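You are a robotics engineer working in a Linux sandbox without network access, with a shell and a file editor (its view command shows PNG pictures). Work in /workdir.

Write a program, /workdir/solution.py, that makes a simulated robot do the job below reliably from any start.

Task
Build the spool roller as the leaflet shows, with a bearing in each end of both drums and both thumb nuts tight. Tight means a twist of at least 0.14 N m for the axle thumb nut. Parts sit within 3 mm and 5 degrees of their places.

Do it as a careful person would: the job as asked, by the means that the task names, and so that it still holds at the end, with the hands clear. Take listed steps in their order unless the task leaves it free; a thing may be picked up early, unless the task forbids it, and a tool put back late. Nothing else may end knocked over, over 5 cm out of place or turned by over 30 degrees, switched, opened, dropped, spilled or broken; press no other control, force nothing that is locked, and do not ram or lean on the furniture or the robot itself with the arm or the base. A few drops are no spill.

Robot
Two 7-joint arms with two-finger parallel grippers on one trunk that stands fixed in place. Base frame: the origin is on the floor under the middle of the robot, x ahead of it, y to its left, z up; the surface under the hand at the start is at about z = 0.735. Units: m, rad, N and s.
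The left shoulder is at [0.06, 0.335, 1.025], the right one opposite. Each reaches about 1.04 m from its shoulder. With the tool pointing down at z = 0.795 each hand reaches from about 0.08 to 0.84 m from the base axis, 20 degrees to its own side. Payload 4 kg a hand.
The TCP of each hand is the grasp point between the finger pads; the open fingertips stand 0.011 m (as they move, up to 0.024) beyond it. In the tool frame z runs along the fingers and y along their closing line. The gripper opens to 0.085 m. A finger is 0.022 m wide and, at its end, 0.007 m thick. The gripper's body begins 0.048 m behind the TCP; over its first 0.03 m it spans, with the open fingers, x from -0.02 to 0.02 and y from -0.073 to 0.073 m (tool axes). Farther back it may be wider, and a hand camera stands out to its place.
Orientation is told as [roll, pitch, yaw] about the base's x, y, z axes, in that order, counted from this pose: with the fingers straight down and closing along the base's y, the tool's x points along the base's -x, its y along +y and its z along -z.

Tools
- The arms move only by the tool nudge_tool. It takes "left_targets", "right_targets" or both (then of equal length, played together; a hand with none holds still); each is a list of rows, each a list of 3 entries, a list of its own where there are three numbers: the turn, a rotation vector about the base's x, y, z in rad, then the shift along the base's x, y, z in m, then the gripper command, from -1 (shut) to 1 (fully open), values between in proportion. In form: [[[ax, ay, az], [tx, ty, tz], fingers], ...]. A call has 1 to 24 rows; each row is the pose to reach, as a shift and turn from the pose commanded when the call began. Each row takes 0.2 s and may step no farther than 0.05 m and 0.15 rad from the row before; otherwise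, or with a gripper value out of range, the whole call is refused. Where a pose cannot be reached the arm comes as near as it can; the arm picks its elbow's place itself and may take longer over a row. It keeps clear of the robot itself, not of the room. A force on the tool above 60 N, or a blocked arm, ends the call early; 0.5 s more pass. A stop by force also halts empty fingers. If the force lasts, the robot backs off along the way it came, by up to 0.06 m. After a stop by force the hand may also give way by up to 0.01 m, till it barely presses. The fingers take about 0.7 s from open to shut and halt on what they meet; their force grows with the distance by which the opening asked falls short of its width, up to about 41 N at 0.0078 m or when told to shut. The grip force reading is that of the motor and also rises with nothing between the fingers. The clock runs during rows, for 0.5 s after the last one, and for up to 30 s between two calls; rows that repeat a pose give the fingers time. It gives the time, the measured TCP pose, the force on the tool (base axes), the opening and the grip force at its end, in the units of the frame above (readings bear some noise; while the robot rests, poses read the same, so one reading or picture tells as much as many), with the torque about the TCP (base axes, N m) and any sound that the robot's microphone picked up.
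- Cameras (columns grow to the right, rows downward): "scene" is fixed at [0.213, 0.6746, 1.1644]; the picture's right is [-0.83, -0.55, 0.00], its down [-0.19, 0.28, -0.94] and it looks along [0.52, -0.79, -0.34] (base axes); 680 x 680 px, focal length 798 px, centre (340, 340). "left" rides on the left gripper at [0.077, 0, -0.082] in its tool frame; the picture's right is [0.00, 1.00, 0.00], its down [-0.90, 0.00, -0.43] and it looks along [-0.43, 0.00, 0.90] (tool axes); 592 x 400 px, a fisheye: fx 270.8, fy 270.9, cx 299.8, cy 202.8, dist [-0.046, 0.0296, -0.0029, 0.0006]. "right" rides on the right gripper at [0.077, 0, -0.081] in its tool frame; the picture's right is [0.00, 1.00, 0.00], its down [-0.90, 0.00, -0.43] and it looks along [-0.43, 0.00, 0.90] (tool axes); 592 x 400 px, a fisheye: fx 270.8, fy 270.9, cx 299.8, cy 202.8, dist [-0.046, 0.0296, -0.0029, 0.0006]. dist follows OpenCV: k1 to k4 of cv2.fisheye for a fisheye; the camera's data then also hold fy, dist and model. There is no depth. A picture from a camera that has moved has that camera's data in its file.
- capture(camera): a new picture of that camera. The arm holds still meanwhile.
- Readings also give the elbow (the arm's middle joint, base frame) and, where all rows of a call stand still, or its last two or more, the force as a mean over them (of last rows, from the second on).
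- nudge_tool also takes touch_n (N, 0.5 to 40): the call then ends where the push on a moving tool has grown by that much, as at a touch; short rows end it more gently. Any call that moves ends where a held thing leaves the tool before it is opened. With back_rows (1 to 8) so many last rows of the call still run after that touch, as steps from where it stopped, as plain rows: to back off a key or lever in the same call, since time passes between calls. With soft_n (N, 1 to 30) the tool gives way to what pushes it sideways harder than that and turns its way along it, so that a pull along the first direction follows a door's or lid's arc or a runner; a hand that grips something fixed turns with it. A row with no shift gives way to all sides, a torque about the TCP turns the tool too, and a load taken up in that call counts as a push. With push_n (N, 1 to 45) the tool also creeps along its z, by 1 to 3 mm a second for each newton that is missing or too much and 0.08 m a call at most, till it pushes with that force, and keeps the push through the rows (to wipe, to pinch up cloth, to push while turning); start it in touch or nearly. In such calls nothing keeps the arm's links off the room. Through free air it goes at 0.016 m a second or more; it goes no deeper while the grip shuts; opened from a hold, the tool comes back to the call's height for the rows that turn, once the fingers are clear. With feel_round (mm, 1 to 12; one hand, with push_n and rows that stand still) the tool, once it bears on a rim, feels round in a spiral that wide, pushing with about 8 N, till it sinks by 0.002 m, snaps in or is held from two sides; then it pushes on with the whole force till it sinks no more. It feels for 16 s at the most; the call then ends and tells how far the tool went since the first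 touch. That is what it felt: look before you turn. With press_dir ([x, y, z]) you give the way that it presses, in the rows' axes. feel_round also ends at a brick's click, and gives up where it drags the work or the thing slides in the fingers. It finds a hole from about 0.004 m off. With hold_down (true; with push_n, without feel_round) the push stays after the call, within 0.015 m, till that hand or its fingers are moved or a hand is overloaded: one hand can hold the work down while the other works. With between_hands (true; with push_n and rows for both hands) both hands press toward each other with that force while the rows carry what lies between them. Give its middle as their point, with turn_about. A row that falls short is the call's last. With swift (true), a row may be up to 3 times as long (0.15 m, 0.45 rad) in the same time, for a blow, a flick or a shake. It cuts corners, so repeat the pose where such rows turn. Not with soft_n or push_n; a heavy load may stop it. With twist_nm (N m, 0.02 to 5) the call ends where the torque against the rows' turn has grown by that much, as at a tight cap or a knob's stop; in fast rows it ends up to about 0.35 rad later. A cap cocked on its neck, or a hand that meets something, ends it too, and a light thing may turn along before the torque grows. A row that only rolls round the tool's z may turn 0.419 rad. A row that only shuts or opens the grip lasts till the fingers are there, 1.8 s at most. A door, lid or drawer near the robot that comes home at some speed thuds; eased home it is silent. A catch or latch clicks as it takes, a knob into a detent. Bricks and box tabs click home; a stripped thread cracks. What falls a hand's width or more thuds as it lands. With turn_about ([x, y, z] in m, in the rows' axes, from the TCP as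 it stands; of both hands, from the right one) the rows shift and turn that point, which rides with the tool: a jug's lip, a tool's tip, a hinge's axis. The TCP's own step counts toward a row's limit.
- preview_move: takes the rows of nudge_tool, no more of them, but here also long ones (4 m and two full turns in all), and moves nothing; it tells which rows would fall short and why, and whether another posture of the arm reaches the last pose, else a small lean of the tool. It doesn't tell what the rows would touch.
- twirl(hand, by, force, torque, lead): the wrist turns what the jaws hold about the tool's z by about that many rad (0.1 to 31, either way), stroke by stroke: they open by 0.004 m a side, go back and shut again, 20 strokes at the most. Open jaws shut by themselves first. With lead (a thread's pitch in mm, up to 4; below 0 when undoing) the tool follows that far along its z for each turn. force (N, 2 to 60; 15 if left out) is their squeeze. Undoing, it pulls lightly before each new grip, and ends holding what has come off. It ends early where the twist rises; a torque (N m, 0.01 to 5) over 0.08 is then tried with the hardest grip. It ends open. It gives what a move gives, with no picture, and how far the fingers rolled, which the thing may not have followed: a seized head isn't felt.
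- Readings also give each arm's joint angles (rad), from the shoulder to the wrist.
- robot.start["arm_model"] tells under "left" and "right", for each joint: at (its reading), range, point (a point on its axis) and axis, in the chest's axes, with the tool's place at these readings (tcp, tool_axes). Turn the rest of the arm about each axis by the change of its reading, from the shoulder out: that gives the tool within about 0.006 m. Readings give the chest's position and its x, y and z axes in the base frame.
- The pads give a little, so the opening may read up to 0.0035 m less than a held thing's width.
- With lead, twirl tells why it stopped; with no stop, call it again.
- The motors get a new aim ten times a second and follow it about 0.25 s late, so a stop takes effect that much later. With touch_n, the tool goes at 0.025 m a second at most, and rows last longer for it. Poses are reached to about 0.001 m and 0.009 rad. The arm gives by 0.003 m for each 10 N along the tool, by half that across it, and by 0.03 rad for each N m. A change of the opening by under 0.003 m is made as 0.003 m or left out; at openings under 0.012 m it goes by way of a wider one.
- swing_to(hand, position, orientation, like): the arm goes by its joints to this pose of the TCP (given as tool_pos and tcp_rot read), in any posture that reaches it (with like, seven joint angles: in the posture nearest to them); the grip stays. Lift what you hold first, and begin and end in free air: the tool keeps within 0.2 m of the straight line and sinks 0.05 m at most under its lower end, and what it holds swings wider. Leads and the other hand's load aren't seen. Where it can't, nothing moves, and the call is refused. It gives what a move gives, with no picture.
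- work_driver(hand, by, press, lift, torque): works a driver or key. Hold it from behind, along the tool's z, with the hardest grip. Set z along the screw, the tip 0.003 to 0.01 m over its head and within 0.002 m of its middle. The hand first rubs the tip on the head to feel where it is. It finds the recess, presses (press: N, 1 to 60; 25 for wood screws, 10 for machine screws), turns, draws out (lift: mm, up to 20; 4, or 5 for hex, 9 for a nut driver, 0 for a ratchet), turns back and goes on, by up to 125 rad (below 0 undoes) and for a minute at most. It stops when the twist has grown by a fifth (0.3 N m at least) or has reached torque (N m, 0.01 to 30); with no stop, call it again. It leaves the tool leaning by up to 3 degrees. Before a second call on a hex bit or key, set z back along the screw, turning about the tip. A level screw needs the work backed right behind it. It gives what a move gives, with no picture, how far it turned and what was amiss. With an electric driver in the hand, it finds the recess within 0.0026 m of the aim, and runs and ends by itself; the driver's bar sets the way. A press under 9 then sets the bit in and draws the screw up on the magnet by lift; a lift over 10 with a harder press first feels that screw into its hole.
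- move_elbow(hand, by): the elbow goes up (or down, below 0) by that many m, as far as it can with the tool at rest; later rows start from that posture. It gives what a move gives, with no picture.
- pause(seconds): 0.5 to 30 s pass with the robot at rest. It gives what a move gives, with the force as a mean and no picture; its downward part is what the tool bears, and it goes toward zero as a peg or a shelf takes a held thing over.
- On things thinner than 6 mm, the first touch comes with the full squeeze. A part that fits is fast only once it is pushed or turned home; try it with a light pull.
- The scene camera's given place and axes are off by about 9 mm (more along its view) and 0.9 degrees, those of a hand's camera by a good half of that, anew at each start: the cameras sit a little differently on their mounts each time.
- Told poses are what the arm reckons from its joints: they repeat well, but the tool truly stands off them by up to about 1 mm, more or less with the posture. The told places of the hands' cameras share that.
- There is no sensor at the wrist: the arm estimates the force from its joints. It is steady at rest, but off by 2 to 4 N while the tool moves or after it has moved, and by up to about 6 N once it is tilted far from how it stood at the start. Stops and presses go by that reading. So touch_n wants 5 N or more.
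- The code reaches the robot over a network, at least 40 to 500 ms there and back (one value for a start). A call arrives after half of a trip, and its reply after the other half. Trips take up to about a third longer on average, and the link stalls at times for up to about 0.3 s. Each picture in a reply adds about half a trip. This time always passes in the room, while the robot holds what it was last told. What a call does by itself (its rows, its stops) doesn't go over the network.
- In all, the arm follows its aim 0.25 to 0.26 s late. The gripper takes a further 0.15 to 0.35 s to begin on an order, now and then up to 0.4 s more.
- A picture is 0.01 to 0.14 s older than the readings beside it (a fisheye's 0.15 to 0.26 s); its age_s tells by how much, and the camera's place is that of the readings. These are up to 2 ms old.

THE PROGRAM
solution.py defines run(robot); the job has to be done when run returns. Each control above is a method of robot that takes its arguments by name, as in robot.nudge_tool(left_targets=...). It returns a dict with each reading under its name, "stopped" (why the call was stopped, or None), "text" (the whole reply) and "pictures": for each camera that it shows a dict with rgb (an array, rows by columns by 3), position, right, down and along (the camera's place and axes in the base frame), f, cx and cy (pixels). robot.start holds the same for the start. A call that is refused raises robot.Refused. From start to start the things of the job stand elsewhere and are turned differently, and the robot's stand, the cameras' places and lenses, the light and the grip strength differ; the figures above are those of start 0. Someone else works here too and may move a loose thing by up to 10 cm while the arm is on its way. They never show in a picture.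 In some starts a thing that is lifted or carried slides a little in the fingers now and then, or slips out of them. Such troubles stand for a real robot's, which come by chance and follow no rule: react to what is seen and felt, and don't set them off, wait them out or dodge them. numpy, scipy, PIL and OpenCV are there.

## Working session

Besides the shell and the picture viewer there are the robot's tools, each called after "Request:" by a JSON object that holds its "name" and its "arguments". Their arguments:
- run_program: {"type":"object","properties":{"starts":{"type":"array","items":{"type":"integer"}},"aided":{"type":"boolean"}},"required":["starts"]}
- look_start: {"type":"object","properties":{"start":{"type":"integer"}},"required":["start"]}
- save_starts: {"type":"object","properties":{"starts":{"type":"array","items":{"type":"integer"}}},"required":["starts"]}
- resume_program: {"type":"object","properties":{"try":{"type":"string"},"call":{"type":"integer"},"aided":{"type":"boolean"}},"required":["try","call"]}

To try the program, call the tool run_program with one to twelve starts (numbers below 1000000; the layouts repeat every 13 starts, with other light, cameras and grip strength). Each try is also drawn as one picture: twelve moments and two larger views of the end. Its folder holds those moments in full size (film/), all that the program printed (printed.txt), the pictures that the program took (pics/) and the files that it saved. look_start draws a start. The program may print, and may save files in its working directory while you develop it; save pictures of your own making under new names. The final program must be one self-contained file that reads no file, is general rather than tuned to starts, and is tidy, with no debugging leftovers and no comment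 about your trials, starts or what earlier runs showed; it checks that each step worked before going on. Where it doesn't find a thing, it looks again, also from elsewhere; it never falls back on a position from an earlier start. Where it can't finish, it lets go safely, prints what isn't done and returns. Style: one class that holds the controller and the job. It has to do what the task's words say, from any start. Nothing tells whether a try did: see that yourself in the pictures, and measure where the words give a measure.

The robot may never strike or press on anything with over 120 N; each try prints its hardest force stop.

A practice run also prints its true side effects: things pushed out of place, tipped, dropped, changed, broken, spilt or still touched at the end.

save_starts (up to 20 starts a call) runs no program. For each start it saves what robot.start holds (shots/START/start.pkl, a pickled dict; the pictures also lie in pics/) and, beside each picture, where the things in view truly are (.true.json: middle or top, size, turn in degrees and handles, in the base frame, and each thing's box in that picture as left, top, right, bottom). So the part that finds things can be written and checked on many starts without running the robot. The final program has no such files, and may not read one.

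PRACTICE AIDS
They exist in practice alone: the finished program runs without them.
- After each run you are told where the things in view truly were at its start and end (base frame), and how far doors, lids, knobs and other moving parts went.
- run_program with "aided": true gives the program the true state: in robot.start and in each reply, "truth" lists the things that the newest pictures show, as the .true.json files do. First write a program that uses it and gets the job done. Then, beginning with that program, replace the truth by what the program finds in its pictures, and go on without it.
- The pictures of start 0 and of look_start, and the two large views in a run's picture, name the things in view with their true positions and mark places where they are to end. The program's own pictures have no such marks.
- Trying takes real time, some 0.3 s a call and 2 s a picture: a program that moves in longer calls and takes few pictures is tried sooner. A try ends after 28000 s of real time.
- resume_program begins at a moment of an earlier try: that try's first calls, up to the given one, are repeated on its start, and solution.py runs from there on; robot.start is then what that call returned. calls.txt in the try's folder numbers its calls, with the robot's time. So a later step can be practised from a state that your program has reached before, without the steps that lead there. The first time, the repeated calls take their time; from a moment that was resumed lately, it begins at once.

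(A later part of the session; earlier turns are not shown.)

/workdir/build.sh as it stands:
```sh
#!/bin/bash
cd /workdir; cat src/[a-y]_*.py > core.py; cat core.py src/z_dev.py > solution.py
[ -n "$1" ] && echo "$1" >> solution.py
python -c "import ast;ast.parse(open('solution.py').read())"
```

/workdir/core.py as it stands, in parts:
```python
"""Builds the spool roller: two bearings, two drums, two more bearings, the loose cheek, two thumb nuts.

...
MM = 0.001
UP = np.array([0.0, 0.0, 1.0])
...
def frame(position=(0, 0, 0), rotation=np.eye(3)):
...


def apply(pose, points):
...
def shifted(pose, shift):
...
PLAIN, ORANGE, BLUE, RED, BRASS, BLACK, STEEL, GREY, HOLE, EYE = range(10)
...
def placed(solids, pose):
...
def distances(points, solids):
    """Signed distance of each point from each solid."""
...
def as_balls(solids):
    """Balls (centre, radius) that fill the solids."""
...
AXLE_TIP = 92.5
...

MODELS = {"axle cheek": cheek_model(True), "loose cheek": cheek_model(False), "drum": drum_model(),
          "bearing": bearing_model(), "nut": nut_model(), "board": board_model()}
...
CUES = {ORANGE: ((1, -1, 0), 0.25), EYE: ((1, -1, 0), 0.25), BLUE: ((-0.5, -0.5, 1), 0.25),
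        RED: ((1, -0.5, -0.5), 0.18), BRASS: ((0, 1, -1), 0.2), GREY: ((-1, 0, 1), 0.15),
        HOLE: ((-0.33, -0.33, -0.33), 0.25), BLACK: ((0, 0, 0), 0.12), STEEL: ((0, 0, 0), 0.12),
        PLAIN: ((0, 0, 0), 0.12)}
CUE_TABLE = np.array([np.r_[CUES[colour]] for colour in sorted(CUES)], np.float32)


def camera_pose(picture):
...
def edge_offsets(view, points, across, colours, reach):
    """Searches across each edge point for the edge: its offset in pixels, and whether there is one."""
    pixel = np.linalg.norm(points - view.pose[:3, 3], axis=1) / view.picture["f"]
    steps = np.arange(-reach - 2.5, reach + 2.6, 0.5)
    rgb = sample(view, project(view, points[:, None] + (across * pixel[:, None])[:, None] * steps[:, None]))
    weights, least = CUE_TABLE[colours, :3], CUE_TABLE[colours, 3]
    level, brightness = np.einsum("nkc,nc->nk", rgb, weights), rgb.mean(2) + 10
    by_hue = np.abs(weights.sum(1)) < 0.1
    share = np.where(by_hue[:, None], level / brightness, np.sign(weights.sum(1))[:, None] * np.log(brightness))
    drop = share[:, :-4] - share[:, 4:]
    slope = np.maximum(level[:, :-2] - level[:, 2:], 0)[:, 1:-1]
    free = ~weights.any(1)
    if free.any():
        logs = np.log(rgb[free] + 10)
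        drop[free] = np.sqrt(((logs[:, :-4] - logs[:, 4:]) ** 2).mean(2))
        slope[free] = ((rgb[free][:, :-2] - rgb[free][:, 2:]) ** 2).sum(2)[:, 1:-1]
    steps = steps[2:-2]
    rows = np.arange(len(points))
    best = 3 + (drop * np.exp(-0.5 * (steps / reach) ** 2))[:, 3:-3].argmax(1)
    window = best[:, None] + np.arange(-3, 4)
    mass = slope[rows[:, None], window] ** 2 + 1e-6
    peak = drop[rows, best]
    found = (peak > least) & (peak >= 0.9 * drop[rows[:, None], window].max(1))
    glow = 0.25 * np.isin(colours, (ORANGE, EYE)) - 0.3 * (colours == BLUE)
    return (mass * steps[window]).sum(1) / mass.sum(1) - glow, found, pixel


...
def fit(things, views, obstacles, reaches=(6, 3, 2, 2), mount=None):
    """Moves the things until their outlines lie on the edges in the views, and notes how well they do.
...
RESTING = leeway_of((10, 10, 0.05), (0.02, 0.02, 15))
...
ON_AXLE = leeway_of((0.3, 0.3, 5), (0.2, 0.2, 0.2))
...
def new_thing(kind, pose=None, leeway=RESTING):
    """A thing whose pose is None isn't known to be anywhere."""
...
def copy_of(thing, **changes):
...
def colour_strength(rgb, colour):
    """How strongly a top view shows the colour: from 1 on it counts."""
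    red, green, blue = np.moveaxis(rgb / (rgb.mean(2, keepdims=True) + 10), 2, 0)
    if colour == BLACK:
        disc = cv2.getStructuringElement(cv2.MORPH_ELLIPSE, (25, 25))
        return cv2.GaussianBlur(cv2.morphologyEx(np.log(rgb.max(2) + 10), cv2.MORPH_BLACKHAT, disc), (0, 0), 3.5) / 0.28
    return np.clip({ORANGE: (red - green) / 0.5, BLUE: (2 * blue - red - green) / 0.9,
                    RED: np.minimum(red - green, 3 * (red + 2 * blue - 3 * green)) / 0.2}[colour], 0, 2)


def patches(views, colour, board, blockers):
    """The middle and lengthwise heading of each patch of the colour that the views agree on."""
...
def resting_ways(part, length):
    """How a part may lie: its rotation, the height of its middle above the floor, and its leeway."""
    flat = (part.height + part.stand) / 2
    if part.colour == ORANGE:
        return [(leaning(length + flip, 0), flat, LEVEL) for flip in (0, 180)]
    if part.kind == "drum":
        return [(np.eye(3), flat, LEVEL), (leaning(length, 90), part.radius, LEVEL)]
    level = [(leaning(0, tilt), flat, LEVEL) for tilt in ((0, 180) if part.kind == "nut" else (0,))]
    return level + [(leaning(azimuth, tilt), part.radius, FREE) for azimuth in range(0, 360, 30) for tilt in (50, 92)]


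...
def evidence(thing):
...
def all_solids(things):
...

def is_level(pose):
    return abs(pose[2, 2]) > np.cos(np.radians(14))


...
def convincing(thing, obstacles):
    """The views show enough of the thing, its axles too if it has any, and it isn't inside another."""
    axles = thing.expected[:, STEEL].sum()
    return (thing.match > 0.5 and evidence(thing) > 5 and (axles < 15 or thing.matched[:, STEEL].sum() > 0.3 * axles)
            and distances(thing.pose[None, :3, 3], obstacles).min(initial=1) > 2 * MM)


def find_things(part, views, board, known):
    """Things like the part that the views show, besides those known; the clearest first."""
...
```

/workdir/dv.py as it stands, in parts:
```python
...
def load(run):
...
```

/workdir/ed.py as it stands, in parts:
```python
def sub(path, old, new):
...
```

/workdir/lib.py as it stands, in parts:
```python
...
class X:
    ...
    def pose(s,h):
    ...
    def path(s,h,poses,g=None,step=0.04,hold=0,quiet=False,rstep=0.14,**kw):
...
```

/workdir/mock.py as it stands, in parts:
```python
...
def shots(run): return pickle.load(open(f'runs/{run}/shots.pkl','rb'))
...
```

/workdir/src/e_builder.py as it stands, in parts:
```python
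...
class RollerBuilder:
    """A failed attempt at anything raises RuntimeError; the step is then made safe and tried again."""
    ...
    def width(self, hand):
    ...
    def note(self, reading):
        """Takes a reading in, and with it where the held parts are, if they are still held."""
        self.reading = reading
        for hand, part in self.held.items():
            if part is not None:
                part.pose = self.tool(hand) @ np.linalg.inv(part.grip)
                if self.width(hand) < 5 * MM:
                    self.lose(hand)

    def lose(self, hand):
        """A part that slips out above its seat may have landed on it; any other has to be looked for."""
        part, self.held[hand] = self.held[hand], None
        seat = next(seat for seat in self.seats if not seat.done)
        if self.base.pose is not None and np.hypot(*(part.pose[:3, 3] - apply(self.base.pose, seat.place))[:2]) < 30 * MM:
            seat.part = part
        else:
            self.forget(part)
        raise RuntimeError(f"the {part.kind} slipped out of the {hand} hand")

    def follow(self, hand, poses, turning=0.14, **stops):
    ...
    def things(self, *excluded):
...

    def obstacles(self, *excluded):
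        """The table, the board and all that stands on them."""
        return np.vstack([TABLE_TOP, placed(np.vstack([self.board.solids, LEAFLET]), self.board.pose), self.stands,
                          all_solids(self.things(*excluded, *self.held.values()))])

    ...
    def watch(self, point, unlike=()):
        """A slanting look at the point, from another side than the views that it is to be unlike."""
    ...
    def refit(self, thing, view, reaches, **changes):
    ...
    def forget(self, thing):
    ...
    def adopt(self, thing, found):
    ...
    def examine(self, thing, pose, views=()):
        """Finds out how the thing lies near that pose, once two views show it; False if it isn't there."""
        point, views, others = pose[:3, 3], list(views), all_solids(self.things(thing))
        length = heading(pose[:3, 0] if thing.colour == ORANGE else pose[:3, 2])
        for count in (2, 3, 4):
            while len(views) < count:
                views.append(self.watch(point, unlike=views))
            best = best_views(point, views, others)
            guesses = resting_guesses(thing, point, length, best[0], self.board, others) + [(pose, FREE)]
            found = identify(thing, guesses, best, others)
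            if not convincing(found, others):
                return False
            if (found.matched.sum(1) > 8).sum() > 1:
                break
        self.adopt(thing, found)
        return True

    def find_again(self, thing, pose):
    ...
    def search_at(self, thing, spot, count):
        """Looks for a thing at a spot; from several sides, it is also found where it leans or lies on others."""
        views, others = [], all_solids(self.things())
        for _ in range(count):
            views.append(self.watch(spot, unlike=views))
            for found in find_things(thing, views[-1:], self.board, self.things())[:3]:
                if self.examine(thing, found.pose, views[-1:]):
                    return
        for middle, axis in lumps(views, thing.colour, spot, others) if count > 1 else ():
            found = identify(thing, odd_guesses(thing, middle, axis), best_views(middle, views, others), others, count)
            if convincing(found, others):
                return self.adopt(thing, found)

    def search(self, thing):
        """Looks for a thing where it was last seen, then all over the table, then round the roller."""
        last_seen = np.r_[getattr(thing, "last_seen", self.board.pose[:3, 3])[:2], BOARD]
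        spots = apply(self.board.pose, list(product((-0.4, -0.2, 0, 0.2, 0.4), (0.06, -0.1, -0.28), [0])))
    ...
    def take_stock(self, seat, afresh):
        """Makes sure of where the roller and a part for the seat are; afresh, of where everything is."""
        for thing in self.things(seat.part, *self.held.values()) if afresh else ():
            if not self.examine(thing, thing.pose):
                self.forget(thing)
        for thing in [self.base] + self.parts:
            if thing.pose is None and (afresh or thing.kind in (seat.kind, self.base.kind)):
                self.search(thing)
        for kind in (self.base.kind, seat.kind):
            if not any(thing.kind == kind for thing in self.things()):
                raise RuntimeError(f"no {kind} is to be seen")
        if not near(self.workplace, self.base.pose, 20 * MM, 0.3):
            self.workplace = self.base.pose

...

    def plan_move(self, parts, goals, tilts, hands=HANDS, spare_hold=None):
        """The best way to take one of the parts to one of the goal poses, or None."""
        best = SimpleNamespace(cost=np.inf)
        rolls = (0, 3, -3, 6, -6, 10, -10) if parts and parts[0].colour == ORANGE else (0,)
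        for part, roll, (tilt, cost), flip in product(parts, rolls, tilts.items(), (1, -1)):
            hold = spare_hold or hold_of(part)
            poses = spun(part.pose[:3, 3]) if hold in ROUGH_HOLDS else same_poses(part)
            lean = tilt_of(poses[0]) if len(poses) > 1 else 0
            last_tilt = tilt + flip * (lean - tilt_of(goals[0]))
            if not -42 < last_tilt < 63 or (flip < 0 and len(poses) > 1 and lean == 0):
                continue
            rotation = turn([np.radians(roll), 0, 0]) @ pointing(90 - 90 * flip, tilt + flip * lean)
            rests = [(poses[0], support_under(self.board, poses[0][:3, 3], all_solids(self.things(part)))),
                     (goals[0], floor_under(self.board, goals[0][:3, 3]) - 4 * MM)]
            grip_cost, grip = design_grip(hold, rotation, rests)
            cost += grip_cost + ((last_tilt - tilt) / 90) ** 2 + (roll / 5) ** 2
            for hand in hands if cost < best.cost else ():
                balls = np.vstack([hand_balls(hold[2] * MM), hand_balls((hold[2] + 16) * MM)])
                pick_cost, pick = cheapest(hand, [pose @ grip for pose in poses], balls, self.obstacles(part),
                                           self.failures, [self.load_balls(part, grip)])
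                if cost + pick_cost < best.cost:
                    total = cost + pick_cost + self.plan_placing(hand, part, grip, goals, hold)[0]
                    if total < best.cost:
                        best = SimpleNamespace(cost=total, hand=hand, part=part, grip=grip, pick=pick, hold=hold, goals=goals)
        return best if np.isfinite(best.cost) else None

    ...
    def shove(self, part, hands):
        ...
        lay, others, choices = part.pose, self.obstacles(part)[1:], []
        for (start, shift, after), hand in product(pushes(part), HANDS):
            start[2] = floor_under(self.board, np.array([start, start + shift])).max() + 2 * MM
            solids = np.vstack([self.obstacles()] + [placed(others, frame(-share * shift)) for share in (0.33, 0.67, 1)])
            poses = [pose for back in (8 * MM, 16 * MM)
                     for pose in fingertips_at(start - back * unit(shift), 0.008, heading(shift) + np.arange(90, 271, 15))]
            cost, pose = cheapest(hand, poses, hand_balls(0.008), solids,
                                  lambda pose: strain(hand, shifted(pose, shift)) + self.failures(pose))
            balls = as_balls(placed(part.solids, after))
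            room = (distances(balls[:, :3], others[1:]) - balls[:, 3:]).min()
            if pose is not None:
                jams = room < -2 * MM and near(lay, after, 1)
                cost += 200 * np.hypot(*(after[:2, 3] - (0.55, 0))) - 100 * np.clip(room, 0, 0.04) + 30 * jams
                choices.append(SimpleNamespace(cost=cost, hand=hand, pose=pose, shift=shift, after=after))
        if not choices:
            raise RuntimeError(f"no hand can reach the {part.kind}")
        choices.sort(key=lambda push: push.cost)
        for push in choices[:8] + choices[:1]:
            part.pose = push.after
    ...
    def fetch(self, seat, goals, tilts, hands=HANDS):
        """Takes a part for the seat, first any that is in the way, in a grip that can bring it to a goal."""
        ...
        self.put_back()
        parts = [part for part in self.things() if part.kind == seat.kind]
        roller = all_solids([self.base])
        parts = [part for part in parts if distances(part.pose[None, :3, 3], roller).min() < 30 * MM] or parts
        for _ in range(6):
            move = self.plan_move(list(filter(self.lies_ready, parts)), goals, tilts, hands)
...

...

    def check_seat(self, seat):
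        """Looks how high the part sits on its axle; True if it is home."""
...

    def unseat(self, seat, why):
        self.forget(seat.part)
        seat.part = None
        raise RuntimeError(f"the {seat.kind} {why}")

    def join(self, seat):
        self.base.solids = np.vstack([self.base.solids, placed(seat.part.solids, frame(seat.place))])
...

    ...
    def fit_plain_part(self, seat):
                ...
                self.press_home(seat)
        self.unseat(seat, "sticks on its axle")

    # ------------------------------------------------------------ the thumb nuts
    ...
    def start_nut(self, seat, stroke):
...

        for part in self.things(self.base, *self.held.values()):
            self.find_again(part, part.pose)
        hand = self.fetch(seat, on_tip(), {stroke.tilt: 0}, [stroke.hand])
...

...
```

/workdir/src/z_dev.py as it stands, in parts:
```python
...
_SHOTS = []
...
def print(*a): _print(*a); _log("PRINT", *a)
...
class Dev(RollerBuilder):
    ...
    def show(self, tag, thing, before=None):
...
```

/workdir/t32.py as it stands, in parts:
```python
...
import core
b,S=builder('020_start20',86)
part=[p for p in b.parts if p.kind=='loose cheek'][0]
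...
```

```bash
cd /workdir && cat ed.py; python - <<'EOF'
from ed import *
sub(C,"RED: np.minimum(red - green, 3 * (red + 2 * blue - 3 * green)) / 0.2}","RED: np.minimum(red - green, 2 * (red + 4 * blue - 5 * green)) / 0.2}")
EOF
./build.sh; python t39.py
```

```text
def sub(path, old, new):
    s=open(path).read(); assert s.count(old)==1,(path,old,s.count(old)); open(path,'w').write(s.replace(old,new))
A='src/a_geometry.py'; V='src/b_vision.py'; B='src/e_builder.py'; C='src/c_finding.py'; D='src/d_planning.py'; Z='src/z_dev.py'
('60', 14) lost {(0.647, 0.054, 0.755): 37}
      |  | PHANTOM [ 0.779 -0.05   0.755] m0.67 |  |  |  | PHANTOM [0.645 0.058 0.764] m0.86 | 
       lumps 0 ['e0.6 t35/37 m0.77 OK', 'PHANTOM [ 0.776 -0.023  0.752] m0.72 OK', 'PHANTOM [0.723 0.09  0.85 ] m0.00 no']
       lumps 3 ['e0.8 t36/37 m0.95 OK', 'PHANTOM [0.778 0.021 0.756] m0.00 no', 'PHANTOM [0.779 0.089 0.754] m0.65 OK']
('60', 61) lost {(0.647, 0.054, 0.755): 37, (0.697, 0.081, 0.749): 0}
     e3.6 t0/0 m0.89 | e5.0 t0/0 m0.70 | e5.5 t0/0 m0.72 | e4.1 t0/0 m0.88 | e7.8 t76/0 m0.73 | e5.9 t0/0 m0.82 | PHANTOM [0.698 0.081 0.757] m0.90 | e2.9 t0/0 m0.80 | e2.4 t0/0 m0.91
       lumps 0 ['PHANTOM [0.695 0.085 0.764] m0.71 OK', 'PHANTOM [0.647 0.041 0.772] m0.00 no', 'PHANTOM [0.721 0.117 0.842] m0.00 no']
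       lumps 3 ['e1.6 t0/0 m0.87 OK', 'e0.7 t40/37 m0.90 OK', 'PHANTOM [ 0.684 -0.027  0.755] m0.00 no']
       lumps 6 ['e0.9 t37/37 m0.96 OK', 'e1.7 t0/0 m0.92 OK', 'PHANTOM [0.678 0.079 0.786] m0.83 OK']
('60', 104) lost {(0.647, 0.055, 0.755): 36, (0.668, -0.049, 0.755): 41, (0.671, 0.07, 0.756): 0}
     PHANTOM [ 0.665 -0.043  0.764] m0.58 |  |  |  | e4.5 t76/41 m0.56 |  |  | 
       lumps 0 ['PHANTOM [0.65  0.052 0.766] m0.00 no', 'e4.5 t41/41 m0.94 no', 'PHANTOM [0.777 0.019 0.752] m0.00 no']
       lumps 3 ['PHANTOM [0.655 0.06  0.764] m0.00 no', 'PHANTOM [0.681 0.004 0.749] m0.00 no', 'PHANTOM [ 0.67  -0.048  0.742] m0.80 OK']
('60', 154) lost {(0.647, 0.055, 0.755): 36, (0.668, -0.049, 0.755): 41, (0.671, 0.07, 0.756): 0, (0.651, 0.011, 0.754): 28}
     e4.0 t47/41 m0.91, e1.9 t32/28 m0.81 | e4.1 t42/36 m0.90 | e4.3 t44/36 m0.90, e3.7 t42/28 m0.82 | e4.0 t47/41 m0.90, e5.0 t71/28 m0.81 | e3.0 t28/28 m0.86, PHANTOM [ 0.668 -0.053  0.763] m0.78 | e3.9 t57/28 m0.91, e4.1 t46/41 m0.90 | e2.7 t29/28 m0.77, e4.5 t59/36 m0.76 | e4.7 t53/36 m0.88, e4.7 t52/28 m0.62, e3.8 t61/41 m0.57
       lumps 0 ['PHANTOM [0.652 0.028 0.768] m0.00 no', 'PHANTOM [0.74  0.071 0.815] m0.00 no', 'PHANTOM [0.642 0.083 0.844] m0.00 no']
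       lumps 3 ['PHANTOM [0.652 0.041 0.757] m0.44 no', 'e0.6 t40/41 m0.92 OK', 'PHANTOM [ 0.635 -0.021  0.818] m0.00 no']
('60', 55) lost {(0.647, 0.054, 0.755): 37}
      | PHANTOM [0.643 0.055 0.764] m0.83 |  | 
       lumps 0 ['e0.7 t34/37 m0.85 OK', 'PHANTOM [0.778 0.082 0.748] m0.69 OK', 'PHANTOM [0.628 0.092 0.847] m0.00 no']
('60', 121) lost {(0.647, 0.055, 0.755): 36, (0.668, -0.049, 0.755): 41, (0.671, 0.07, 0.756): 0}
      |  | 
       lumps 0 ['e1.6 t48/41 m0.88 OK', 'PHANTOM [0.665 0.058 0.773] m0.00 no', 'PHANTOM [0.672 0.003 0.811] m0.46 no']
('60', 149) lost {(0.647, 0.055, 0.755): 36, (0.668, -0.049, 0.755): 41, (0.671, 0.07, 0.756): 0}
      |  | 
       lumps 0 ['e1.2 t41/41 m0.95 OK', 'PHANTOM [0.658 0.057 0.765] m0.00 no', 'PHANTOM [ 0.69  -0.062  0.83 ] m0.41 no']
('60', 244) lost {(0.647, 0.055, 0.755): 36, (0.668, -0.049, 0.755): 41, (0.671, 0.07, 0.756): 0, (0.651, 0.011, 0.754): 28}
     e3.9 t55/28 m0.89 | e2.5 t28/28 m0.77 | e4.9 t61/28 m0.91
       lumps 0 ['PHANTOM [0.651 0.035 0.762] m0.00 no', 'e2.5 t41/41 m0.95 OK', 'PHANTOM [0.65  0.013 0.828] m0.00 no']
('60', 354) lost {(0.647, 0.055, 0.755): 36, (0.668, -0.049, 0.755): 40, (0.671, 0.07, 0.756): 0, (0.651, 0.011, 0.754): 28}
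     e4.4 t62/28 m0.76 | e3.2 t30/28 m0.87 | 
       lumps 0 ['PHANTOM [0.652 0.04  0.756] m0.31 no', 'PHANTOM [0.636 0.066 0.813] m0.00 no', 'e0.7 t38/40 m0.71 OK']
('60', 425) lost {(0.647, 0.055, 0.755): 38, (0.668, -0.058, 0.753): 21, (0.67, 0.069, 0.756): 0, (0.67, -0.031, 0.756): 0}
     PHANTOM [ 0.666 -0.059  0.764] m0.71 | PHANTOM [ 0.775 -0.047  0.756] m0.63 | e3.8 t39/21 m0.85
       lumps 0 ['e0.8 t20/21 m0.72 OK', 'e6.5 t80/38 m0.25 no', 'PHANTOM [ 0.771 -0.017  0.75 ] m0.60 OK']
('60', 505) lost {(0.646, 0.054, 0.755): 35, (0.668, -0.058, 0.753): 21, (0.67, 0.069, 0.756): 0, (0.67, -0.031, 0.756): 0}
     e4.5 t52/21 m0.90 | e3.8 t40/21 m0.91 | PHANTOM [ 0.664 -0.045  0.773] m0.55
       lumps 0 ['e1.5 t21/21 m0.89 OK', 'e0.8 t37/35 m0.95 OK', 'PHANTOM [0.649 0.003 0.847] m0.00 no']
('56', 14) lost {(0.796, -0.173, 0.749): 180}
     e5.1 t0/0 m0.72 |  |  | e6.2 t0/0 m0.73 |  | 
       lumps 0 ['e1.7 t0/0 m0.58 OK', 'PHANTOM [0.719 0.048 0.818] m0.00 no', 'PHANTOM [0.71  0.036 0.827] m0.00 no']
       lumps 3 ['e7.2 t86/0 m0.68 OK', 'PHANTOM [ 0.71  -0.006  0.821] m0.00 no']
('56', 38) lost {(0.69, -0.102, 0.749): 0}
     e2.6 t0/0 m0.91 | e5.4 t0/0 m0.77 | PHANTOM [ 0.69  -0.102  0.757] m0.74 | e2.7 t0/0 m0.90 | e2.8 t0/0 m0.88
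       lumps 0 ['e2.0 t0/0 m0.86 OK', 'PHANTOM [0.719 0.04  0.818] m0.00 no']
('56', 48) lost {(0.73, -0.12, 0.756): 0, (0.705, -0.039, 0.749): 0}
     e3.0 t0/0 m0.90 | e5.3 t0/0 m0.77 | e1.4 t0/0 m0.90 | e1.1 t0/0 m0.91 | e0.9 t0/0 m0.91 | 
       lumps 0 ['e0.7 t0/0 m0.90 OK', 'e1.1 t0/0 m0.77 no']
       lumps 3 ['e2.5 t0/0 m0.95 OK', 'PHANTOM [ 0.729 -0.116  0.763] m0.88 no', 'PHANTOM [ 0.613 -0.114  0.772] m0.00 no']
('56', 67) lost {(0.73, -0.12, 0.756): 0, (0.705, -0.039, 0.749): 0, (0.705, -0.038, 0.756): 0}
     e3.9 t0/0 m0.91 | e3.9 t70/0 m0.69 | e2.7 t0/0 m0.64 | e4.8 t76/0 m0.85 |  | 
       lumps 0 ['e1.3 t0/0 m0.78 OK', 'e1.5 t0/0 m0.58 no']
       lumps 3 ['e1.3 t0/0 m0.85 OK', 'e1.8 t0/0 m0.79 no', 'PHANTOM [ 0.716 -0.095  0.759] m0.00 no']
('56', 240) lost {(0.731, -0.12, 0.756): 0, (0.73, -0.02, 0.756): 0, (0.73, -0.02, 0.77): 0, (0.73, -0.02, 0.763): 0}
      |  |  | 
       lumps 0 ['e2.0 t0/0 m0.86 no', 'e2.2 t0/0 m0.77 no']
```

```bash
cd /workdir && cat > t40.py <<'EOF'
# match of true bearings in normal runs
from mock import *
import os
if not os.path.exists('normal.pkl'):
    out={}
    for run in ['020_start17','020_start18','020_start20','021_start40','021_start41','021_start42','021_start47','021_start48','021_start51']:
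        out[run]=shots(run)[:60]
    pickle.dump(out,open('normal.pkl','wb'))
N=pickle.load(open('normal.pkl','rb'))
for run,S in N.items():
    M=[]
    for s in S[12:60]:
        for t in s['things']:
            if t.kind=='bearing' and np.linalg.norm(t.pose[:3,3]-s['view'].pose[:3,3])<0.33:
                r=copy_of(t,leeway=RESTING); fit([r],[s['view']],all_solids([x for x in s['things'] if x is not t]),(4,2,2))
                if r.expected.sum()>15: M.append(r.match)
    board=new_thing('board',S[12]['board']); views=[]
    for s in S[:12]:
        mount=[x['mount'] for x in S[12:] if x['hand']==s['hand']][0]
        views.append(copy_of(s['view'],pose=s['tool']@mount))
    known=[t for t in S[12]['things'] if t.kind in('axle cheek','loose cheek','drum')]
    F=find_things(new_thing('bearing'),views,board,known)
    print(run,len(M),np.round(np.percentile(M,[0,5,25,50]),2),'survey',[round(f.match,2) for f in F],'patches',len(list(patches(views,RED,board,all_solids(known)))))
EOF
python t40.py
python - <<'EOF'
from ed import *
sub(V,"""    found = (peak > least) & (peak >= 0.9 * drop[rows[:, None], window].max(1))
""","""    found = (peak > least) & (peak >= 0.9 * drop[rows[:, None], window].max(1))
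    found &= (colours != RED) | (rgb[rows[:, None], window[:, :4]].sum(1) @ NOT_ORANGE > 0)
""")
sub(V,"""CUE_TABLE = np.array([np.r_[CUES[colour]] for colour in sorted(CUES)], np.float32)
""","""CUE_TABLE = np.array([np.r_[CUES[colour]] for colour in sorted(CUES)], np.float32)
NOT_ORANGE = np.array([1, -5, 4])
""")
EOF
./build.sh; python t40.py;  python t39.py
```

```text
020_start17 48 [0.66 0.81 0.9  0.91] survey [np.float64(0.98), np.float64(0.97), np.float64(0.97), np.float64(0.96)] patches 4
020_start18 59 [0.66 0.84 0.88 0.91] survey [np.float64(0.98), np.float64(0.98), np.float64(0.98), np.float64(0.97)] patches 4
020_start20 50 [0.72 0.8  0.89 0.91] survey [np.float64(0.98), np.float64(0.97), np.float64(0.97), np.float64(0.97)] patches 4
021_start40 33 [0.59 0.81 0.89 0.92] survey [np.float64(0.98), np.float64(0.98), np.float64(0.97), np.float64(0.96)] patches 4
021_start41 29 [0.71 0.78 0.89 0.91] survey [np.float64(0.98), np.float64(0.98), np.float64(0.97), np.float64(0.96)] patches 4
021_start42 30 [0.77 0.86 0.89 0.92] survey [np.float64(0.98), np.float64(0.98), np.float64(0.98), np.float64(0.97)] patches 4
021_start47 32 [0.54 0.82 0.89 0.91] survey [np.float64(0.98), np.float64(0.98), np.float64(0.98), np.float64(0.97)] patches 4
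021_start48 33 [0.62 0.67 0.89 0.91] survey [np.float64(0.98), np.float64(0.98), np.float64(0.96), np.float64(0.95)] patches 4
021_start51 33 [0.74 0.84 0.9  0.91] survey [np.float64(0.98), np.float64(0.98), np.float64(0.97), np.float64(0.97)] patches 4
020_start17 48 [0.66 0.81 0.9  0.91] survey [np.float64(0.98), np.float64(0.97), np.float64(0.97), np.float64(0.96)] patches 4
020_start18 59 [0.66 0.84 0.88 0.91] survey [np.float64(0.98), np.float64(0.98), np.float64(0.98), np.float64(0.97)] patches 4
020_start20 50 [0.72 0.8  0.89 0.91] survey [np.float64(0.98), np.float64(0.97), np.float64(0.97), np.float64(0.97)] patches 4
021_start40 33 [0.59 0.81 0.89 0.92] survey [np.float64(0.98), np.float64(0.98), np.float64(0.97), np.float64(0.96)] patches 4
021_start41 29 [0.71 0.78 0.89 0.91] survey [np.float64(0.98), np.float64(0.98), np.float64(0.97), np.float64(0.96)] patches 4
021_start42 30 [0.77 0.86 0.89 0.92] survey [np.float64(0.98), np.float64(0.98), np.float64(0.98), np.float64(0.97)] patches 4
021_start47 32 [0.54 0.82 0.89 0.91] survey [np.float64(0.98), np.float64(0.98), np.float64(0.98), np.float64(0.97)] patches 4
021_start48 33 [0.62 0.67 0.89 0.91] survey [np.float64(0.98), np.float64(0.98), np.float64(0.96), np.float64(0.95)] patches 4
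021_start51 33 [0.74 0.82 0.9  0.91] survey [np.float64(0.98), np.float64(0.98), np.float64(0.97), np.float64(0.97)] patches 4
('60', 14) lost {(0.647, 0.054, 0.755): 37}
      |  |  |  |  |  | e2.5 t37/37 m0.87 | 
       lumps 0 ['e0.7 t35/37 m0.78 OK', 'PHANTOM [ 0.772 -0.021  0.75 ] m0.00 no', 'PHANTOM [0.723 0.09  0.85 ] m0.00 no']
       lumps 3 ['e0.8 t36/37 m0.95 OK', 'PHANTOM [0.775 0.022 0.755] m0.00 no', 'PHANTOM [0.774 0.092 0.743] m0.00 no']
('60', 61) lost {(0.647, 0.054, 0.755): 37, (0.697, 0.081, 0.749): 0}
     e3.6 t0/0 m0.89 | e5.0 t0/0 m0.70 | e5.5 t0/0 m0.72 | e4.6 t0/0 m0.88 | e3.5 t0/0 m0.72 | e5.8 t0/0 m0.82 | PHANTOM [0.698 0.081 0.757] m0.90 | e4.0 t0/0 m0.81 | e2.4 t0/0 m0.91
       lumps 0 ['PHANTOM [0.695 0.085 0.764] m0.71 OK', 'PHANTOM [0.647 0.041 0.772] m0.00 no', 'PHANTOM [0.721 0.117 0.842] m0.00 no']
       lumps 3 ['e1.5 t0/0 m0.86 OK', 'e0.7 t40/37 m0.90 OK', 'PHANTOM [ 0.684 -0.027  0.755] m0.00 no']
       lumps 6 ['e0.9 t37/37 m0.96 OK', 'e1.7 t0/0 m0.92 OK', 'PHANTOM [0.678 0.079 0.786] m0.83 OK']
('60', 104) lost {(0.647, 0.055, 0.755): 36, (0.668, -0.049, 0.755): 41, (0.671, 0.07, 0.756): 0}
      |  |  |  |  |  |  | 
       lumps 0 ['PHANTOM [0.646 0.051 0.762] m0.63 OK', 'e4.8 t41/41 m0.94 no', 'PHANTOM [0.777 0.019 0.752] m0.00 no']
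       lumps 3 ['PHANTOM [0.655 0.06  0.764] m0.00 no', 'PHANTOM [0.681 0.004 0.749] m0.00 no', 'e2.8 t39/41 m0.75 OK']
('60', 154) lost {(0.647, 0.055, 0.755): 36, (0.668, -0.049, 0.755): 41, (0.671, 0.07, 0.756): 0, (0.651, 0.011, 0.754): 28}
     e4.0 t47/41 m0.91, e4.7 t71/28 m0.82 | e4.1 t42/36 m0.90 | e4.3 t44/36 m0.90, e4.0 t42/28 m0.82 | e4.0 t47/41 m0.90, e5.0 t71/28 m0.81 | e3.0 t28/28 m0.86, PHANTOM [ 0.668 -0.053  0.763] m0.78 | e3.9 t56/28 m0.91, e4.1 t46/41 m0.90 | e2.7 t30/28 m0.77, PHANTOM [0.643 0.055 0.763] m0.74 | e4.7 t53/36 m0.88, e2.6 t31/28 m0.61
       lumps 0 ['PHANTOM [0.652 0.028 0.768] m0.00 no', 'PHANTOM [0.74  0.071 0.815] m0.00 no', 'PHANTOM [0.642 0.083 0.844] m0.00 no']
       lumps 3 ['PHANTOM [0.65  0.038 0.762] m0.00 no', 'e0.6 t40/41 m0.92 OK', 'PHANTOM [ 0.635 -0.021  0.818] m0.00 no']
('60', 55) lost {(0.647, 0.054, 0.755): 37}
      | PHANTOM [0.643 0.055 0.764] m0.83 |  | 
       lumps 0 ['e0.8 t34/37 m0.85 OK', 'PHANTOM [0.777 0.084 0.747] m0.00 no', 'PHANTOM [0.628 0.092 0.847] m0.00 no']
('60', 121) lost {(0.647, 0.055, 0.755): 36, (0.668, -0.049, 0.755): 41, (0.671, 0.07, 0.756): 0}
      |  | 
       lumps 0 ['e1.6 t48/41 m0.88 OK', 'PHANTOM [0.665 0.058 0.773] m0.00 no', 'PHANTOM [0.673 0.005 0.81 ] m0.00 no']
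('60', 149) lost {(0.647, 0.055, 0.755): 36, (0.668, -0.049, 0.755): 41, (0.671, 0.07, 0.756): 0}
      |  | 
       lumps 0 ['e1.2 t41/41 m0.95 OK', 'PHANTOM [0.658 0.057 0.765] m0.00 no', 'PHANTOM [ 0.688 -0.058  0.831] m0.00 no']
('60', 244) lost {(0.647, 0.055, 0.755): 36, (0.668, -0.049, 0.755): 41, (0.671, 0.07, 0.756): 0, (0.651, 0.011, 0.754): 28}
     e3.9 t55/28 m0.89 | e2.4 t29/28 m0.77 | e4.9 t62/28 m0.91
       lumps 0 ['PHANTOM [0.651 0.035 0.762] m0.00 no', 'e2.3 t41/41 m0.95 OK', 'PHANTOM [0.65  0.013 0.828] m0.00 no']
('60', 354) lost {(0.647, 0.055, 0.755): 36, (0.668, -0.049, 0.755): 40, (0.671, 0.07, 0.756): 0, (0.651, 0.011, 0.754): 28}
     e4.2 t58/28 m0.76 | e2.8 t43/28 m0.87 | 
       lumps 0 ['PHANTOM [0.653 0.037 0.756] m0.20 no', 'PHANTOM [0.639 0.062 0.813] m0.41 no', 'e0.5 t38/40 m0.71 OK']
('60', 425) lost {(0.647, 0.055, 0.755): 38, (0.668, -0.058, 0.753): 21, (0.67, 0.069, 0.756): 0, (0.67, -0.031, 0.756): 0}
     e5.8 t86/21 m0.70 |  | e3.6 t31/21 m0.86
       lumps 0 ['e0.9 t20/21 m0.73 OK', 'e1.6 t44/38 m0.79 OK', 'PHANTOM [ 0.77  -0.022  0.748] m0.00 no']
('60', 505) lost {(0.646, 0.054, 0.755): 35, (0.668, -0.058, 0.753): 21, (0.67, 0.069, 0.756): 0, (0.67, -0.031, 0.756): 0}
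     e4.5 t52/21 m0.90 | e3.8 t40/21 m0.91 | e5.2 t19/21 m0.69
       lumps 0 ['e0.7 t21/21 m0.91 OK', 'e0.8 t37/35 m0.94 OK', 'PHANTOM [0.649 0.003 0.847] m0.00 no']
('56', 14) lost {(0.796, -0.173, 0.749): 180}
     e6.3 t0/0 m0.73 |  |  | e7.5 t0/0 m0.72 |  | 
       lumps 0 ['e1.6 t0/0 m0.61 OK', 'PHANTOM [0.719 0.048 0.818] m0.00 no', 'PHANTOM [0.71  0.036 0.827] m0.00 no']
       lumps 3 ['e7.1 t87/0 m0.64 OK', 'PHANTOM [ 0.71  -0.006  0.821] m0.00 no']
('56', 38) lost {(0.69, -0.102, 0.749): 0}
     e2.6 t0/0 m0.91 | e5.5 t0/0 m0.79 | PHANTOM [ 0.69  -0.102  0.757] m0.74 | e2.7 t0/0 m0.90 | e2.8 t0/0 m0.88
       lumps 0 ['e2.0 t0/0 m0.86 OK', 'PHANTOM [0.719 0.04  0.818] m0.00 no']
('56', 48) lost {(0.73, -0.12, 0.756): 0, (0.705, -0.039, 0.749): 0}
     e3.0 t0/0 m0.90 | PHANTOM [ 0.704 -0.039  0.757] m0.75 | e1.4 t0/0 m0.90 | e1.2 t0/0 m0.91 | e0.9 t0/0 m0.91 | 
       lumps 0 ['e0.6 t0/0 m0.89 OK', 'e1.1 t0/0 m0.76 no']
       lumps 3 ['e2.5 t0/0 m0.95 OK', 'PHANTOM [ 0.729 -0.116  0.763] m0.86 no', 'PHANTOM [ 0.613 -0.114  0.772] m0.00 no']
('56', 67) lost {(0.73, -0.12, 0.756): 0, (0.705, -0.039, 0.749): 0, (0.705, -0.038, 0.756): 0}
     e4.0 t0/0 m0.91 | e4.2 t0/0 m0.70 | e3.2 t0/0 m0.60 | e4.9 t76/0 m0.84 |  | 
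       lumps 0 ['e1.3 t0/0 m0.76 OK', 'PHANTOM [ 0.73  -0.119  0.766] m0.68 no']
       lumps 3 ['e1.3 t0/0 m0.85 OK', 'e1.8 t0/0 m0.80 no', 'PHANTOM [ 0.716 -0.095  0.759] m0.00 no']
('56', 240) lost {(0.731, -0.12, 0.756): 0, (0.73, -0.02, 0.756): 0, (0.73, -0.02, 0.77): 0, (0.73, -0.02, 0.763): 0}
      |  |  | 
       lumps 0 ['e2.0 t0/0 m0.85 no', 'e2.1 t0/0 m0.77 no']
```

```bash
cd /workdir && for k in bearing drum "loose cheek" nut; do echo "$k: $(cat runs/0{18,19,20,21}_*/dev.log | grep -E "seat True $k match" | sed -E 's/.*match ([0-9.]+).*/\1/' | sort -n | head -8 | tr '\n' ' ') n=$(cat runs/0{18,19,20,21}_*/dev.log | grep -cE "seat True $k match")"; done; cat runs/0{18,19,20,21,22,23,24,25,26,27}_*/dev.log | grep -E "seat (False|None)" | sed -E 's/ +/ /g' | cut -c1-170 | head -30; echo; cat runs/0{18,19,20,21}_*/dev.log | grep -E "measure axle" | sed -E 's/.*match ([0-9.]+).*/\1/' | sort -n | head -12 | tr '\n' ' '
```

```text
bearing: 0.73 0.76 0.76 0.76 0.78 0.78 0.79 0.79  n=62
drum: 0.83 0.83 0.83 0.83 0.83 0.85 0.85 0.85  n=32
loose cheek: 0.69 0.69 0.73 0.88 0.88 0.88 0.89 0.90  n=13
nut: 0.78 0.78 0.79 0.79 0.79 0.79 0.80 0.80  n=28
 seat False loose cheek match 0.74 at [ 0.6188 -0.0293 0.8389] lean 0.0 yaw -90.1 moved [ 0.1 -0. 6.4] [ 0. -0. -0.1] TRUE err [-1.2 0.7 0.9] tilt 12 yaw -90.0
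 seat False loose cheek match 0.67 at [0.6702 0.02 0.8362] lean 0.2 yaw -90.4 moved [-0.2 0. 3.7] [ 0.2 0. -0.2] TRUE err [-0.8 0. 1.2] tilt 4 yaw -91.0
 seat False loose cheek match 0.72 at [0.6709 0.019 0.8383] lean 0.0 yaw -89.9 moved [ 0. -0.2 5.7] [-0. -0. 0.1] TRUE err [-0.1 -1. 0.3] tilt 12 yaw -90.0
 seat None loose cheek match 0.04 at [0.6695 0.0202 0.8517] lean 0.0 yaw -89.9 moved [-0. 0. 19.2] [-0. -0. 0.] TRUE err [44.5 5.2 98.7] tilt 172 yaw -79.0
 seat None loose cheek match 0.05 at [0.6697 0.0197 0.8519] lean 0.0 yaw -90.1 moved [ 0. -0. 19.4] [ 0. -0. 0.] TRUE err [46.7 5.7 98.9] tilt 173 yaw -78.0
 seat None loose cheek match 0.04 at [0.6688 0.02 0.848 ] lean 0.0 yaw -89.8 moved [-0.1 0.1 15.5] [-0. -0. -0.] TRUE err [33.8 1.9 95. ] tilt 12 yaw 90.0
 seat None loose cheek match 0.04 at [0.6699 0.0204 0.8534] lean 0.0 yaw -89.9 moved [-0. 0. 20.9] [-0. 0. -0.] TRUE err [ 53.9 8.4 104.4] tilt 180 yaw -86.0
 seat None loose cheek match 0.05 at [0.6696 0.0201 0.8503] lean 0.0 yaw -89.9 moved [-0. 0.1 17.8] [-0. 0. -0.] TRUE err [36.6 5.1 97.3] tilt 174 yaw -93.0
 seat None loose cheek match 0.03 at [0.6698 0.0201 0.8525] lean 0.0 yaw -89.8 moved [ 0. -0. 20.] [-0. 0. -0.] TRUE err [39.8 10.1 99.5] tilt 5 yaw 85.0
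 seat False loose cheek match 0.71 at [0.6696 0.0205 0.836 ] lean 0.2 yaw -89.7 moved [-0.2 0.1 3.5] [-0.2 -0. 0.2] TRUE err [-0.4 0.5 1. ] tilt 3 yaw -90.0

0.54 0.59 0.63 0.64 0.64 0.65 0.65 0.65 0.66 0.66 0.67 0.67 
```

```bash
cd /workdir && python - <<'EOF'
from ed import *
sub(B,'''                if self.width(hand) < 5 * MM:
                    self.lose(hand)

    def lose(self, hand):
        """A part that slips out above its seat may have landed on it; any other has to be looked for."""
        part, self.held[hand] = self.held[hand], None
        seat = next(seat for seat in self.seats if not seat.done)
        if self.base.pose is not None and np.hypot(*(part.pose[:3, 3] - apply(self.base.pose, seat.place))[:2]) < 30 * MM:
            seat.part = part
        else:
            self.forget(part)
        raise RuntimeError(f"the {part.kind} slipped out of the {hand} hand")
''','''                if self.width(hand) < 5 * MM:
                    self.held[hand] = None
                    self.forget(part)
                    raise RuntimeError(f"the {part.kind} slipped out of the {hand} hand")
''')
sub(B,'''    def obstacles(self, *excluded):''','''    def loose_parts(self):
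        return self.things(self.base, *self.held.values(), *[seat.part for seat in self.seats])

    def obstacles(self, *excluded):''')
sub(B,'''            if (found.matched.sum(1) > 8).sum() > 1:
                break
''','''            if seen_twice(found):
                break
''')
sub(B,'''            if convincing(found, others):
                return self.adopt(thing, found)

    def search(self, thing):
        """Looks for a thing where it was last seen, then all over the table, then round the roller."""
        last_seen''','''            if convincing(found, others) and seen_twice(found):
                return self.adopt(thing, found)

    def search_axle(self, seat, part):
        """Looks whether the part is on the seat's axle, and how high; gives its pose there, or None."""
        views, pose = [], None
        for _ in range(2):
            views.append(self.watch(apply(self.base.pose, seat.place + part.height / 2 * UP), views))
            roller = self.refit(self.base, views[-1], (10, 5, 3, 2))
            if roller.match > 0.45:
                self.base.pose = roller.pose
            home = self.base.pose @ frame(seat.place)
            best = max((self.refit(part, views[-1], (4, 2, 2), pose=shifted(home, lift * UP), leeway=ON_AXLE)
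                        for lift in np.arange(0, (AXLE_TIP + 12) * MM - seat.place[2], 4 * MM)), key=evidence)
            if best.match > 0.5:
                pose = best.pose
                if self.is_home(seat, pose):
                    break
        return pose

    def search(self, thing):
        """Looks for a thing on the free axles, where it was last seen, all over the table, and round the roller."""
        level = next(seat for seat in self.seats if not seat.done).place[2]
        for seat in self.seats:
            if thing.pose is None and seat.part is None and seat.kind == thing.kind and seat.place[2] == level:
                thing.pose = self.search_axle(seat, thing)
                seat.part = None if thing.pose is None else thing
        last_seen''')
sub(B,'''        """Makes sure of where the roller and a part for the seat are; afresh, of where everything is."""
        for thing in self.things(seat.part, *self.held.values()) if afresh else ():
            if not self.examine(thing, thing.pose):
                self.forget(thing)
        for thing in [self.base] + self.parts:
            if thing.pose is None and (afresh or thing.kind in (seat.kind, self.base.kind)):
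                self.search(thing)
        for kind in (self.base.kind, seat.kind):
            if not any(thing.kind == kind for thing in self.things()):
                raise RuntimeError(f"no {kind} is to be seen")
''','''        """Makes sure of where the roller and the parts for the seat are; afresh, of where everything is."""
        wanted = [part for part in self.parts if afresh or part.kind == seat.kind]
        if afresh or any(part.pose is None for part in wanted):
            for thing in self.things(*self.parts) + (self.loose_parts() if afresh else []):
                if not self.examine(thing, thing.pose):
                    self.forget(thing)
        for thing in [self.base] + wanted:
            if thing.pose is None:
                self.search(thing)
            if self.base.pose is None:
                raise RuntimeError(f"the {self.base.kind} is not to be seen")
''')
sub(B,'''        parts = [part for part in self.things() if part.kind == seat.kind]
        roller = all_solids([self.base])
        parts = [part for part in parts if distances(part.pose[None, :3, 3], roller).min() < 30 * MM] or parts
''','''        parts = [part for part in self.loose_parts() if part.kind == seat.kind]
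        parts = [part for part in parts if clearance(part, all_solids([self.base])) < 20 * MM] or parts
        if not parts:
            raise RuntimeError(f"no {seat.kind} is to be seen")
''')
old=open(B).read(); a=old.index('    def check_seat(self, seat):'); b=old.index('    def join(self, seat):')
open(B,'w').write(old[:a]+'''    def is_home(self, seat, pose):
        return pose[2, 3] < self.base.pose[2, 3] + seat.place[2] + 2.2 * MM

    def check_seat(self, seat):
        """True if the seat's part is home; if it isn't on its axle at all, it counts as lost."""
        seat.part.pose = self.base.pose @ frame(seat.place)
        pose = self.search_axle(seat, seat.part)
        if pose is None:
            self.forget(seat.part)
            seat.part = None
            raise RuntimeError(f"the {seat.kind} isn't on its axle")
        seat.part.pose = pose
        return self.is_home(seat, pose)

'''+old[b:])
sub(B,'''        self.unseat(seat, "sticks on its axle")
''','''        seat.part = None
        raise RuntimeError(f"the {seat.kind} sticks on its axle and has to be fitted anew")
''')
sub(B,'''        for part in self.things(self.base, *self.held.values()):
            self.find_again(part, part.pose)''','''        for part in self.loose_parts():
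            self.find_again(part, part.pose)''')
sub(B,'''            balls = as_balls(placed(part.solids, after))
            room = (distances(balls[:, :3], others[1:]) - balls[:, 3:]).min()
''','''            room = clearance(copy_of(part, pose=after), others[1:])
''')
sub(C,'''    """The views show enough of the thing, its axles too if it has any, and it isn't inside another."""
    axles = thing.expected[:, STEEL].sum()
    return (thing.match > 0.5 and evidence(thing) > 5 and (axles < 15 or thing.matched[:, STEEL].sum() > 0.3 * axles)
            and distances(thing.pose[None, :3, 3], obstacles).min(initial=1) > 2 * MM)
''','''    """The views show enough of the thing, also of any axles and what is on them, and it isn't inside another."""
    expected, matched = (counts[:, [STEEL, RED, BLUE]].sum() for counts in (thing.expected, thing.matched))
    return (thing.match > 0.5 and evidence(thing) > 5 and (expected < 15 or matched > 0.3 * expected)
            and distances(thing.pose[None, :3, 3], obstacles).min(initial=1) > 2 * MM)


def seen_twice(thing):
    return (thing.matched.sum(1) > 8).sum() > 1
''')
sub(C,'''def is_level(pose):''','''def clearance(thing, solids):
    balls = as_balls(placed(thing.solids, thing.pose))
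    return (distances(balls[:, :3], solids) - balls[:, 3:]).min()


def is_level(pose):''')
sub(C,"for tilt in (50, 92)]","for tilt in (30, 55, 92)]")
old=open(Z).read(); a=old.index('    def check_seat(self, seat):'); b=old.index('    def plan_move(')
open(Z,'w').write(old[:a]+'''    def search_axle(self, seat, part):
        pose = RollerBuilder.search_axle(self, seat, part)
        n = len(np.arange(0, (AXLE_TIP + 12) * MM - seat.place[2], 4 * MM))
        self.show("roller", self.trials[-n - 1])
        self.show("seat %s" % (None if pose is None else self.is_home(seat, pose)), max(self.trials[-n:], key=evidence), self.base.pose @ frame(seat.place))
        _SHOTS[-1]["things"] = [copy_of(t) for t in self.things()]
        return pose
'''+old[b:])
EOF
./build.sh; python t39.py | grep -v lumps; grep -n "def search(" -A16 src/e_builder.py
```

```text
('60', 14) lost {(0.647, 0.054, 0.755): 37}
      |  |  |  |  |  | e2.5 t37/37 m0.87 | 
('60', 61) lost {(0.647, 0.054, 0.755): 37, (0.697, 0.081, 0.749): 0}
     e3.6 t0/0 m0.89 | e5.0 t0/0 m0.70 | e5.5 t0/0 m0.72 | e4.6 t0/0 m0.88 | e3.5 t0/0 m0.72 | e5.8 t0/0 m0.82 | PHANTOM [0.698 0.081 0.757] m0.90 | e4.0 t0/0 m0.81 | e7.2 t33/0 m0.91
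('60', 104) lost {(0.647, 0.055, 0.755): 36, (0.668, -0.049, 0.755): 41, (0.671, 0.07, 0.756): 0}
      |  |  |  |  |  |  | 
('60', 154) lost {(0.647, 0.055, 0.755): 36, (0.668, -0.049, 0.755): 41, (0.671, 0.07, 0.756): 0, (0.651, 0.011, 0.754): 28}
     e4.0 t48/41 m0.90, PHANTOM [0.649 0.006 0.762] m0.82 | e4.1 t43/36 m0.90 | e4.3 t44/36 m0.90, e2.2 t31/28 m0.84 | e4.0 t47/41 m0.90, e2.2 t30/28 m0.80 | e2.1 t48/28 m0.86, e1.0 t38/41 m0.79 | e3.9 t57/28 m0.91, e4.1 t46/41 m0.90 | e2.2 t30/28 m0.77, e4.4 t59/36 m0.74 | PHANTOM [0.643 0.054 0.762] m0.87, e2.5 t29/28 m0.65
('60', 55) lost {(0.647, 0.054, 0.755): 37}
      | PHANTOM [0.643 0.055 0.764] m0.83 |  | 
('60', 121) lost {(0.647, 0.055, 0.755): 36, (0.668, -0.049, 0.755): 41, (0.671, 0.07, 0.756): 0}
      |  | 
('60', 149) lost {(0.647, 0.055, 0.755): 36, (0.668, -0.049, 0.755): 41, (0.671, 0.07, 0.756): 0}
      |  | 
('60', 244) lost {(0.647, 0.055, 0.755): 36, (0.668, -0.049, 0.755): 41, (0.671, 0.07, 0.756): 0, (0.651, 0.011, 0.754): 28}
     e3.9 t55/28 m0.89 | PHANTOM [0.647 0.012 0.763] m0.76 | e4.9 t62/28 m0.91
('60', 354) lost {(0.647, 0.055, 0.755): 36, (0.668, -0.049, 0.755): 40, (0.671, 0.07, 0.756): 0, (0.651, 0.011, 0.754): 28}
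     e4.3 t59/28 m0.76 | e2.7 t24/28 m0.88 | 
('60', 425) lost {(0.647, 0.055, 0.755): 38, (0.668, -0.058, 0.753): 21, (0.67, 0.069, 0.756): 0, (0.67, -0.031, 0.756): 0}
     e5.8 t86/21 m0.70 | e4.3 t23/21 m0.57 | e3.6 t30/21 m0.84
('60', 505) lost {(0.646, 0.054, 0.755): 35, (0.668, -0.058, 0.753): 21, (0.67, 0.069, 0.756): 0, (0.67, -0.031, 0.756): 0}
     e4.6 t52/21 m0.90 | e3.8 t40/21 m0.91 | e4.5 t19/21 m0.75
('56', 14) lost {(0.796, -0.173, 0.749): 180}
     e6.3 t0/0 m0.73 |  |  | e7.5 t0/0 m0.72 |  | 
('56', 38) lost {(0.69, -0.102, 0.749): 0}
     e2.6 t0/0 m0.91 | e5.5 t0/0 m0.79 | e5.3 t0/0 m0.74 | e2.7 t0/0 m0.90 | e7.9 t35/0 m0.89
('56', 48) lost {(0.73, -0.12, 0.756): 0, (0.705, -0.039, 0.749): 0}
     e3.0 t0/0 m0.90 | PHANTOM [ 0.704 -0.039  0.757] m0.75 | e7.2 t30/0 m0.90 | e1.2 t0/0 m0.91 | e0.9 t0/0 m0.91 | 
('56', 67) lost {(0.73, -0.12, 0.756): 0, (0.705, -0.039, 0.749): 0, (0.705, -0.038, 0.756): 0}
     e4.0 t0/0 m0.91 | e4.2 t0/0 m0.70 | e3.2 t0/0 m0.60 | e4.9 t76/0 m0.84 |  | 
('56', 240) lost {(0.731, -0.12, 0.756): 0, (0.73, -0.02, 0.756): 0, (0.73, -0.02, 0.77): 0, (0.73, -0.02, 0.763): 0}
      |  |  | 
287:    def search(self, thing):
288-        """Looks for a thing on the free axles, where it was last seen, all over the table, and round the roller."""
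289-        level = next(seat for seat in self.seats if not seat.done).place[2]
290-        for seat in self.seats:
291-            if thing.pose is None and seat.part is None and seat.kind == thing.kind and seat.place[2] == level:
292-                thing.pose = self.search_axle(seat, thing)
293-                seat.part = None if thing.pose is None else thing
294-        last_seen = np.r_[getattr(thing, "last_seen", self.board.pose[:3, 3])[:2], BOARD]
295-        spots = apply(self.board.pose, list(product((-0.4, -0.2, 0, 0.2, 0.4), (0.06, -0.1, -0.28), [0])))
296-        stops = [(last_seen, 3)] + [(spot, 1) for spot in sorted(spots, key=lambda s: np.linalg.norm(s - last_seen))]
297-        for spot, count in stops + [(roller.pose[:3, 3], 4) for roller in self.things(*self.parts)]:
298-            if thing.pose is None and min(np.linalg.norm((spot - SHOULDER[hand])[:2]) for hand in HANDS) < 0.9:
299-                self.search_at(thing, spot, count)
300-
301-    def take_stock(self, seat, afresh):
302-        """Makes sure of where the roller and the parts for the seat are; afresh, of where everything is."""
303-        wanted = [part for part in self.parts if afresh or part.kind == seat.kind]
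```

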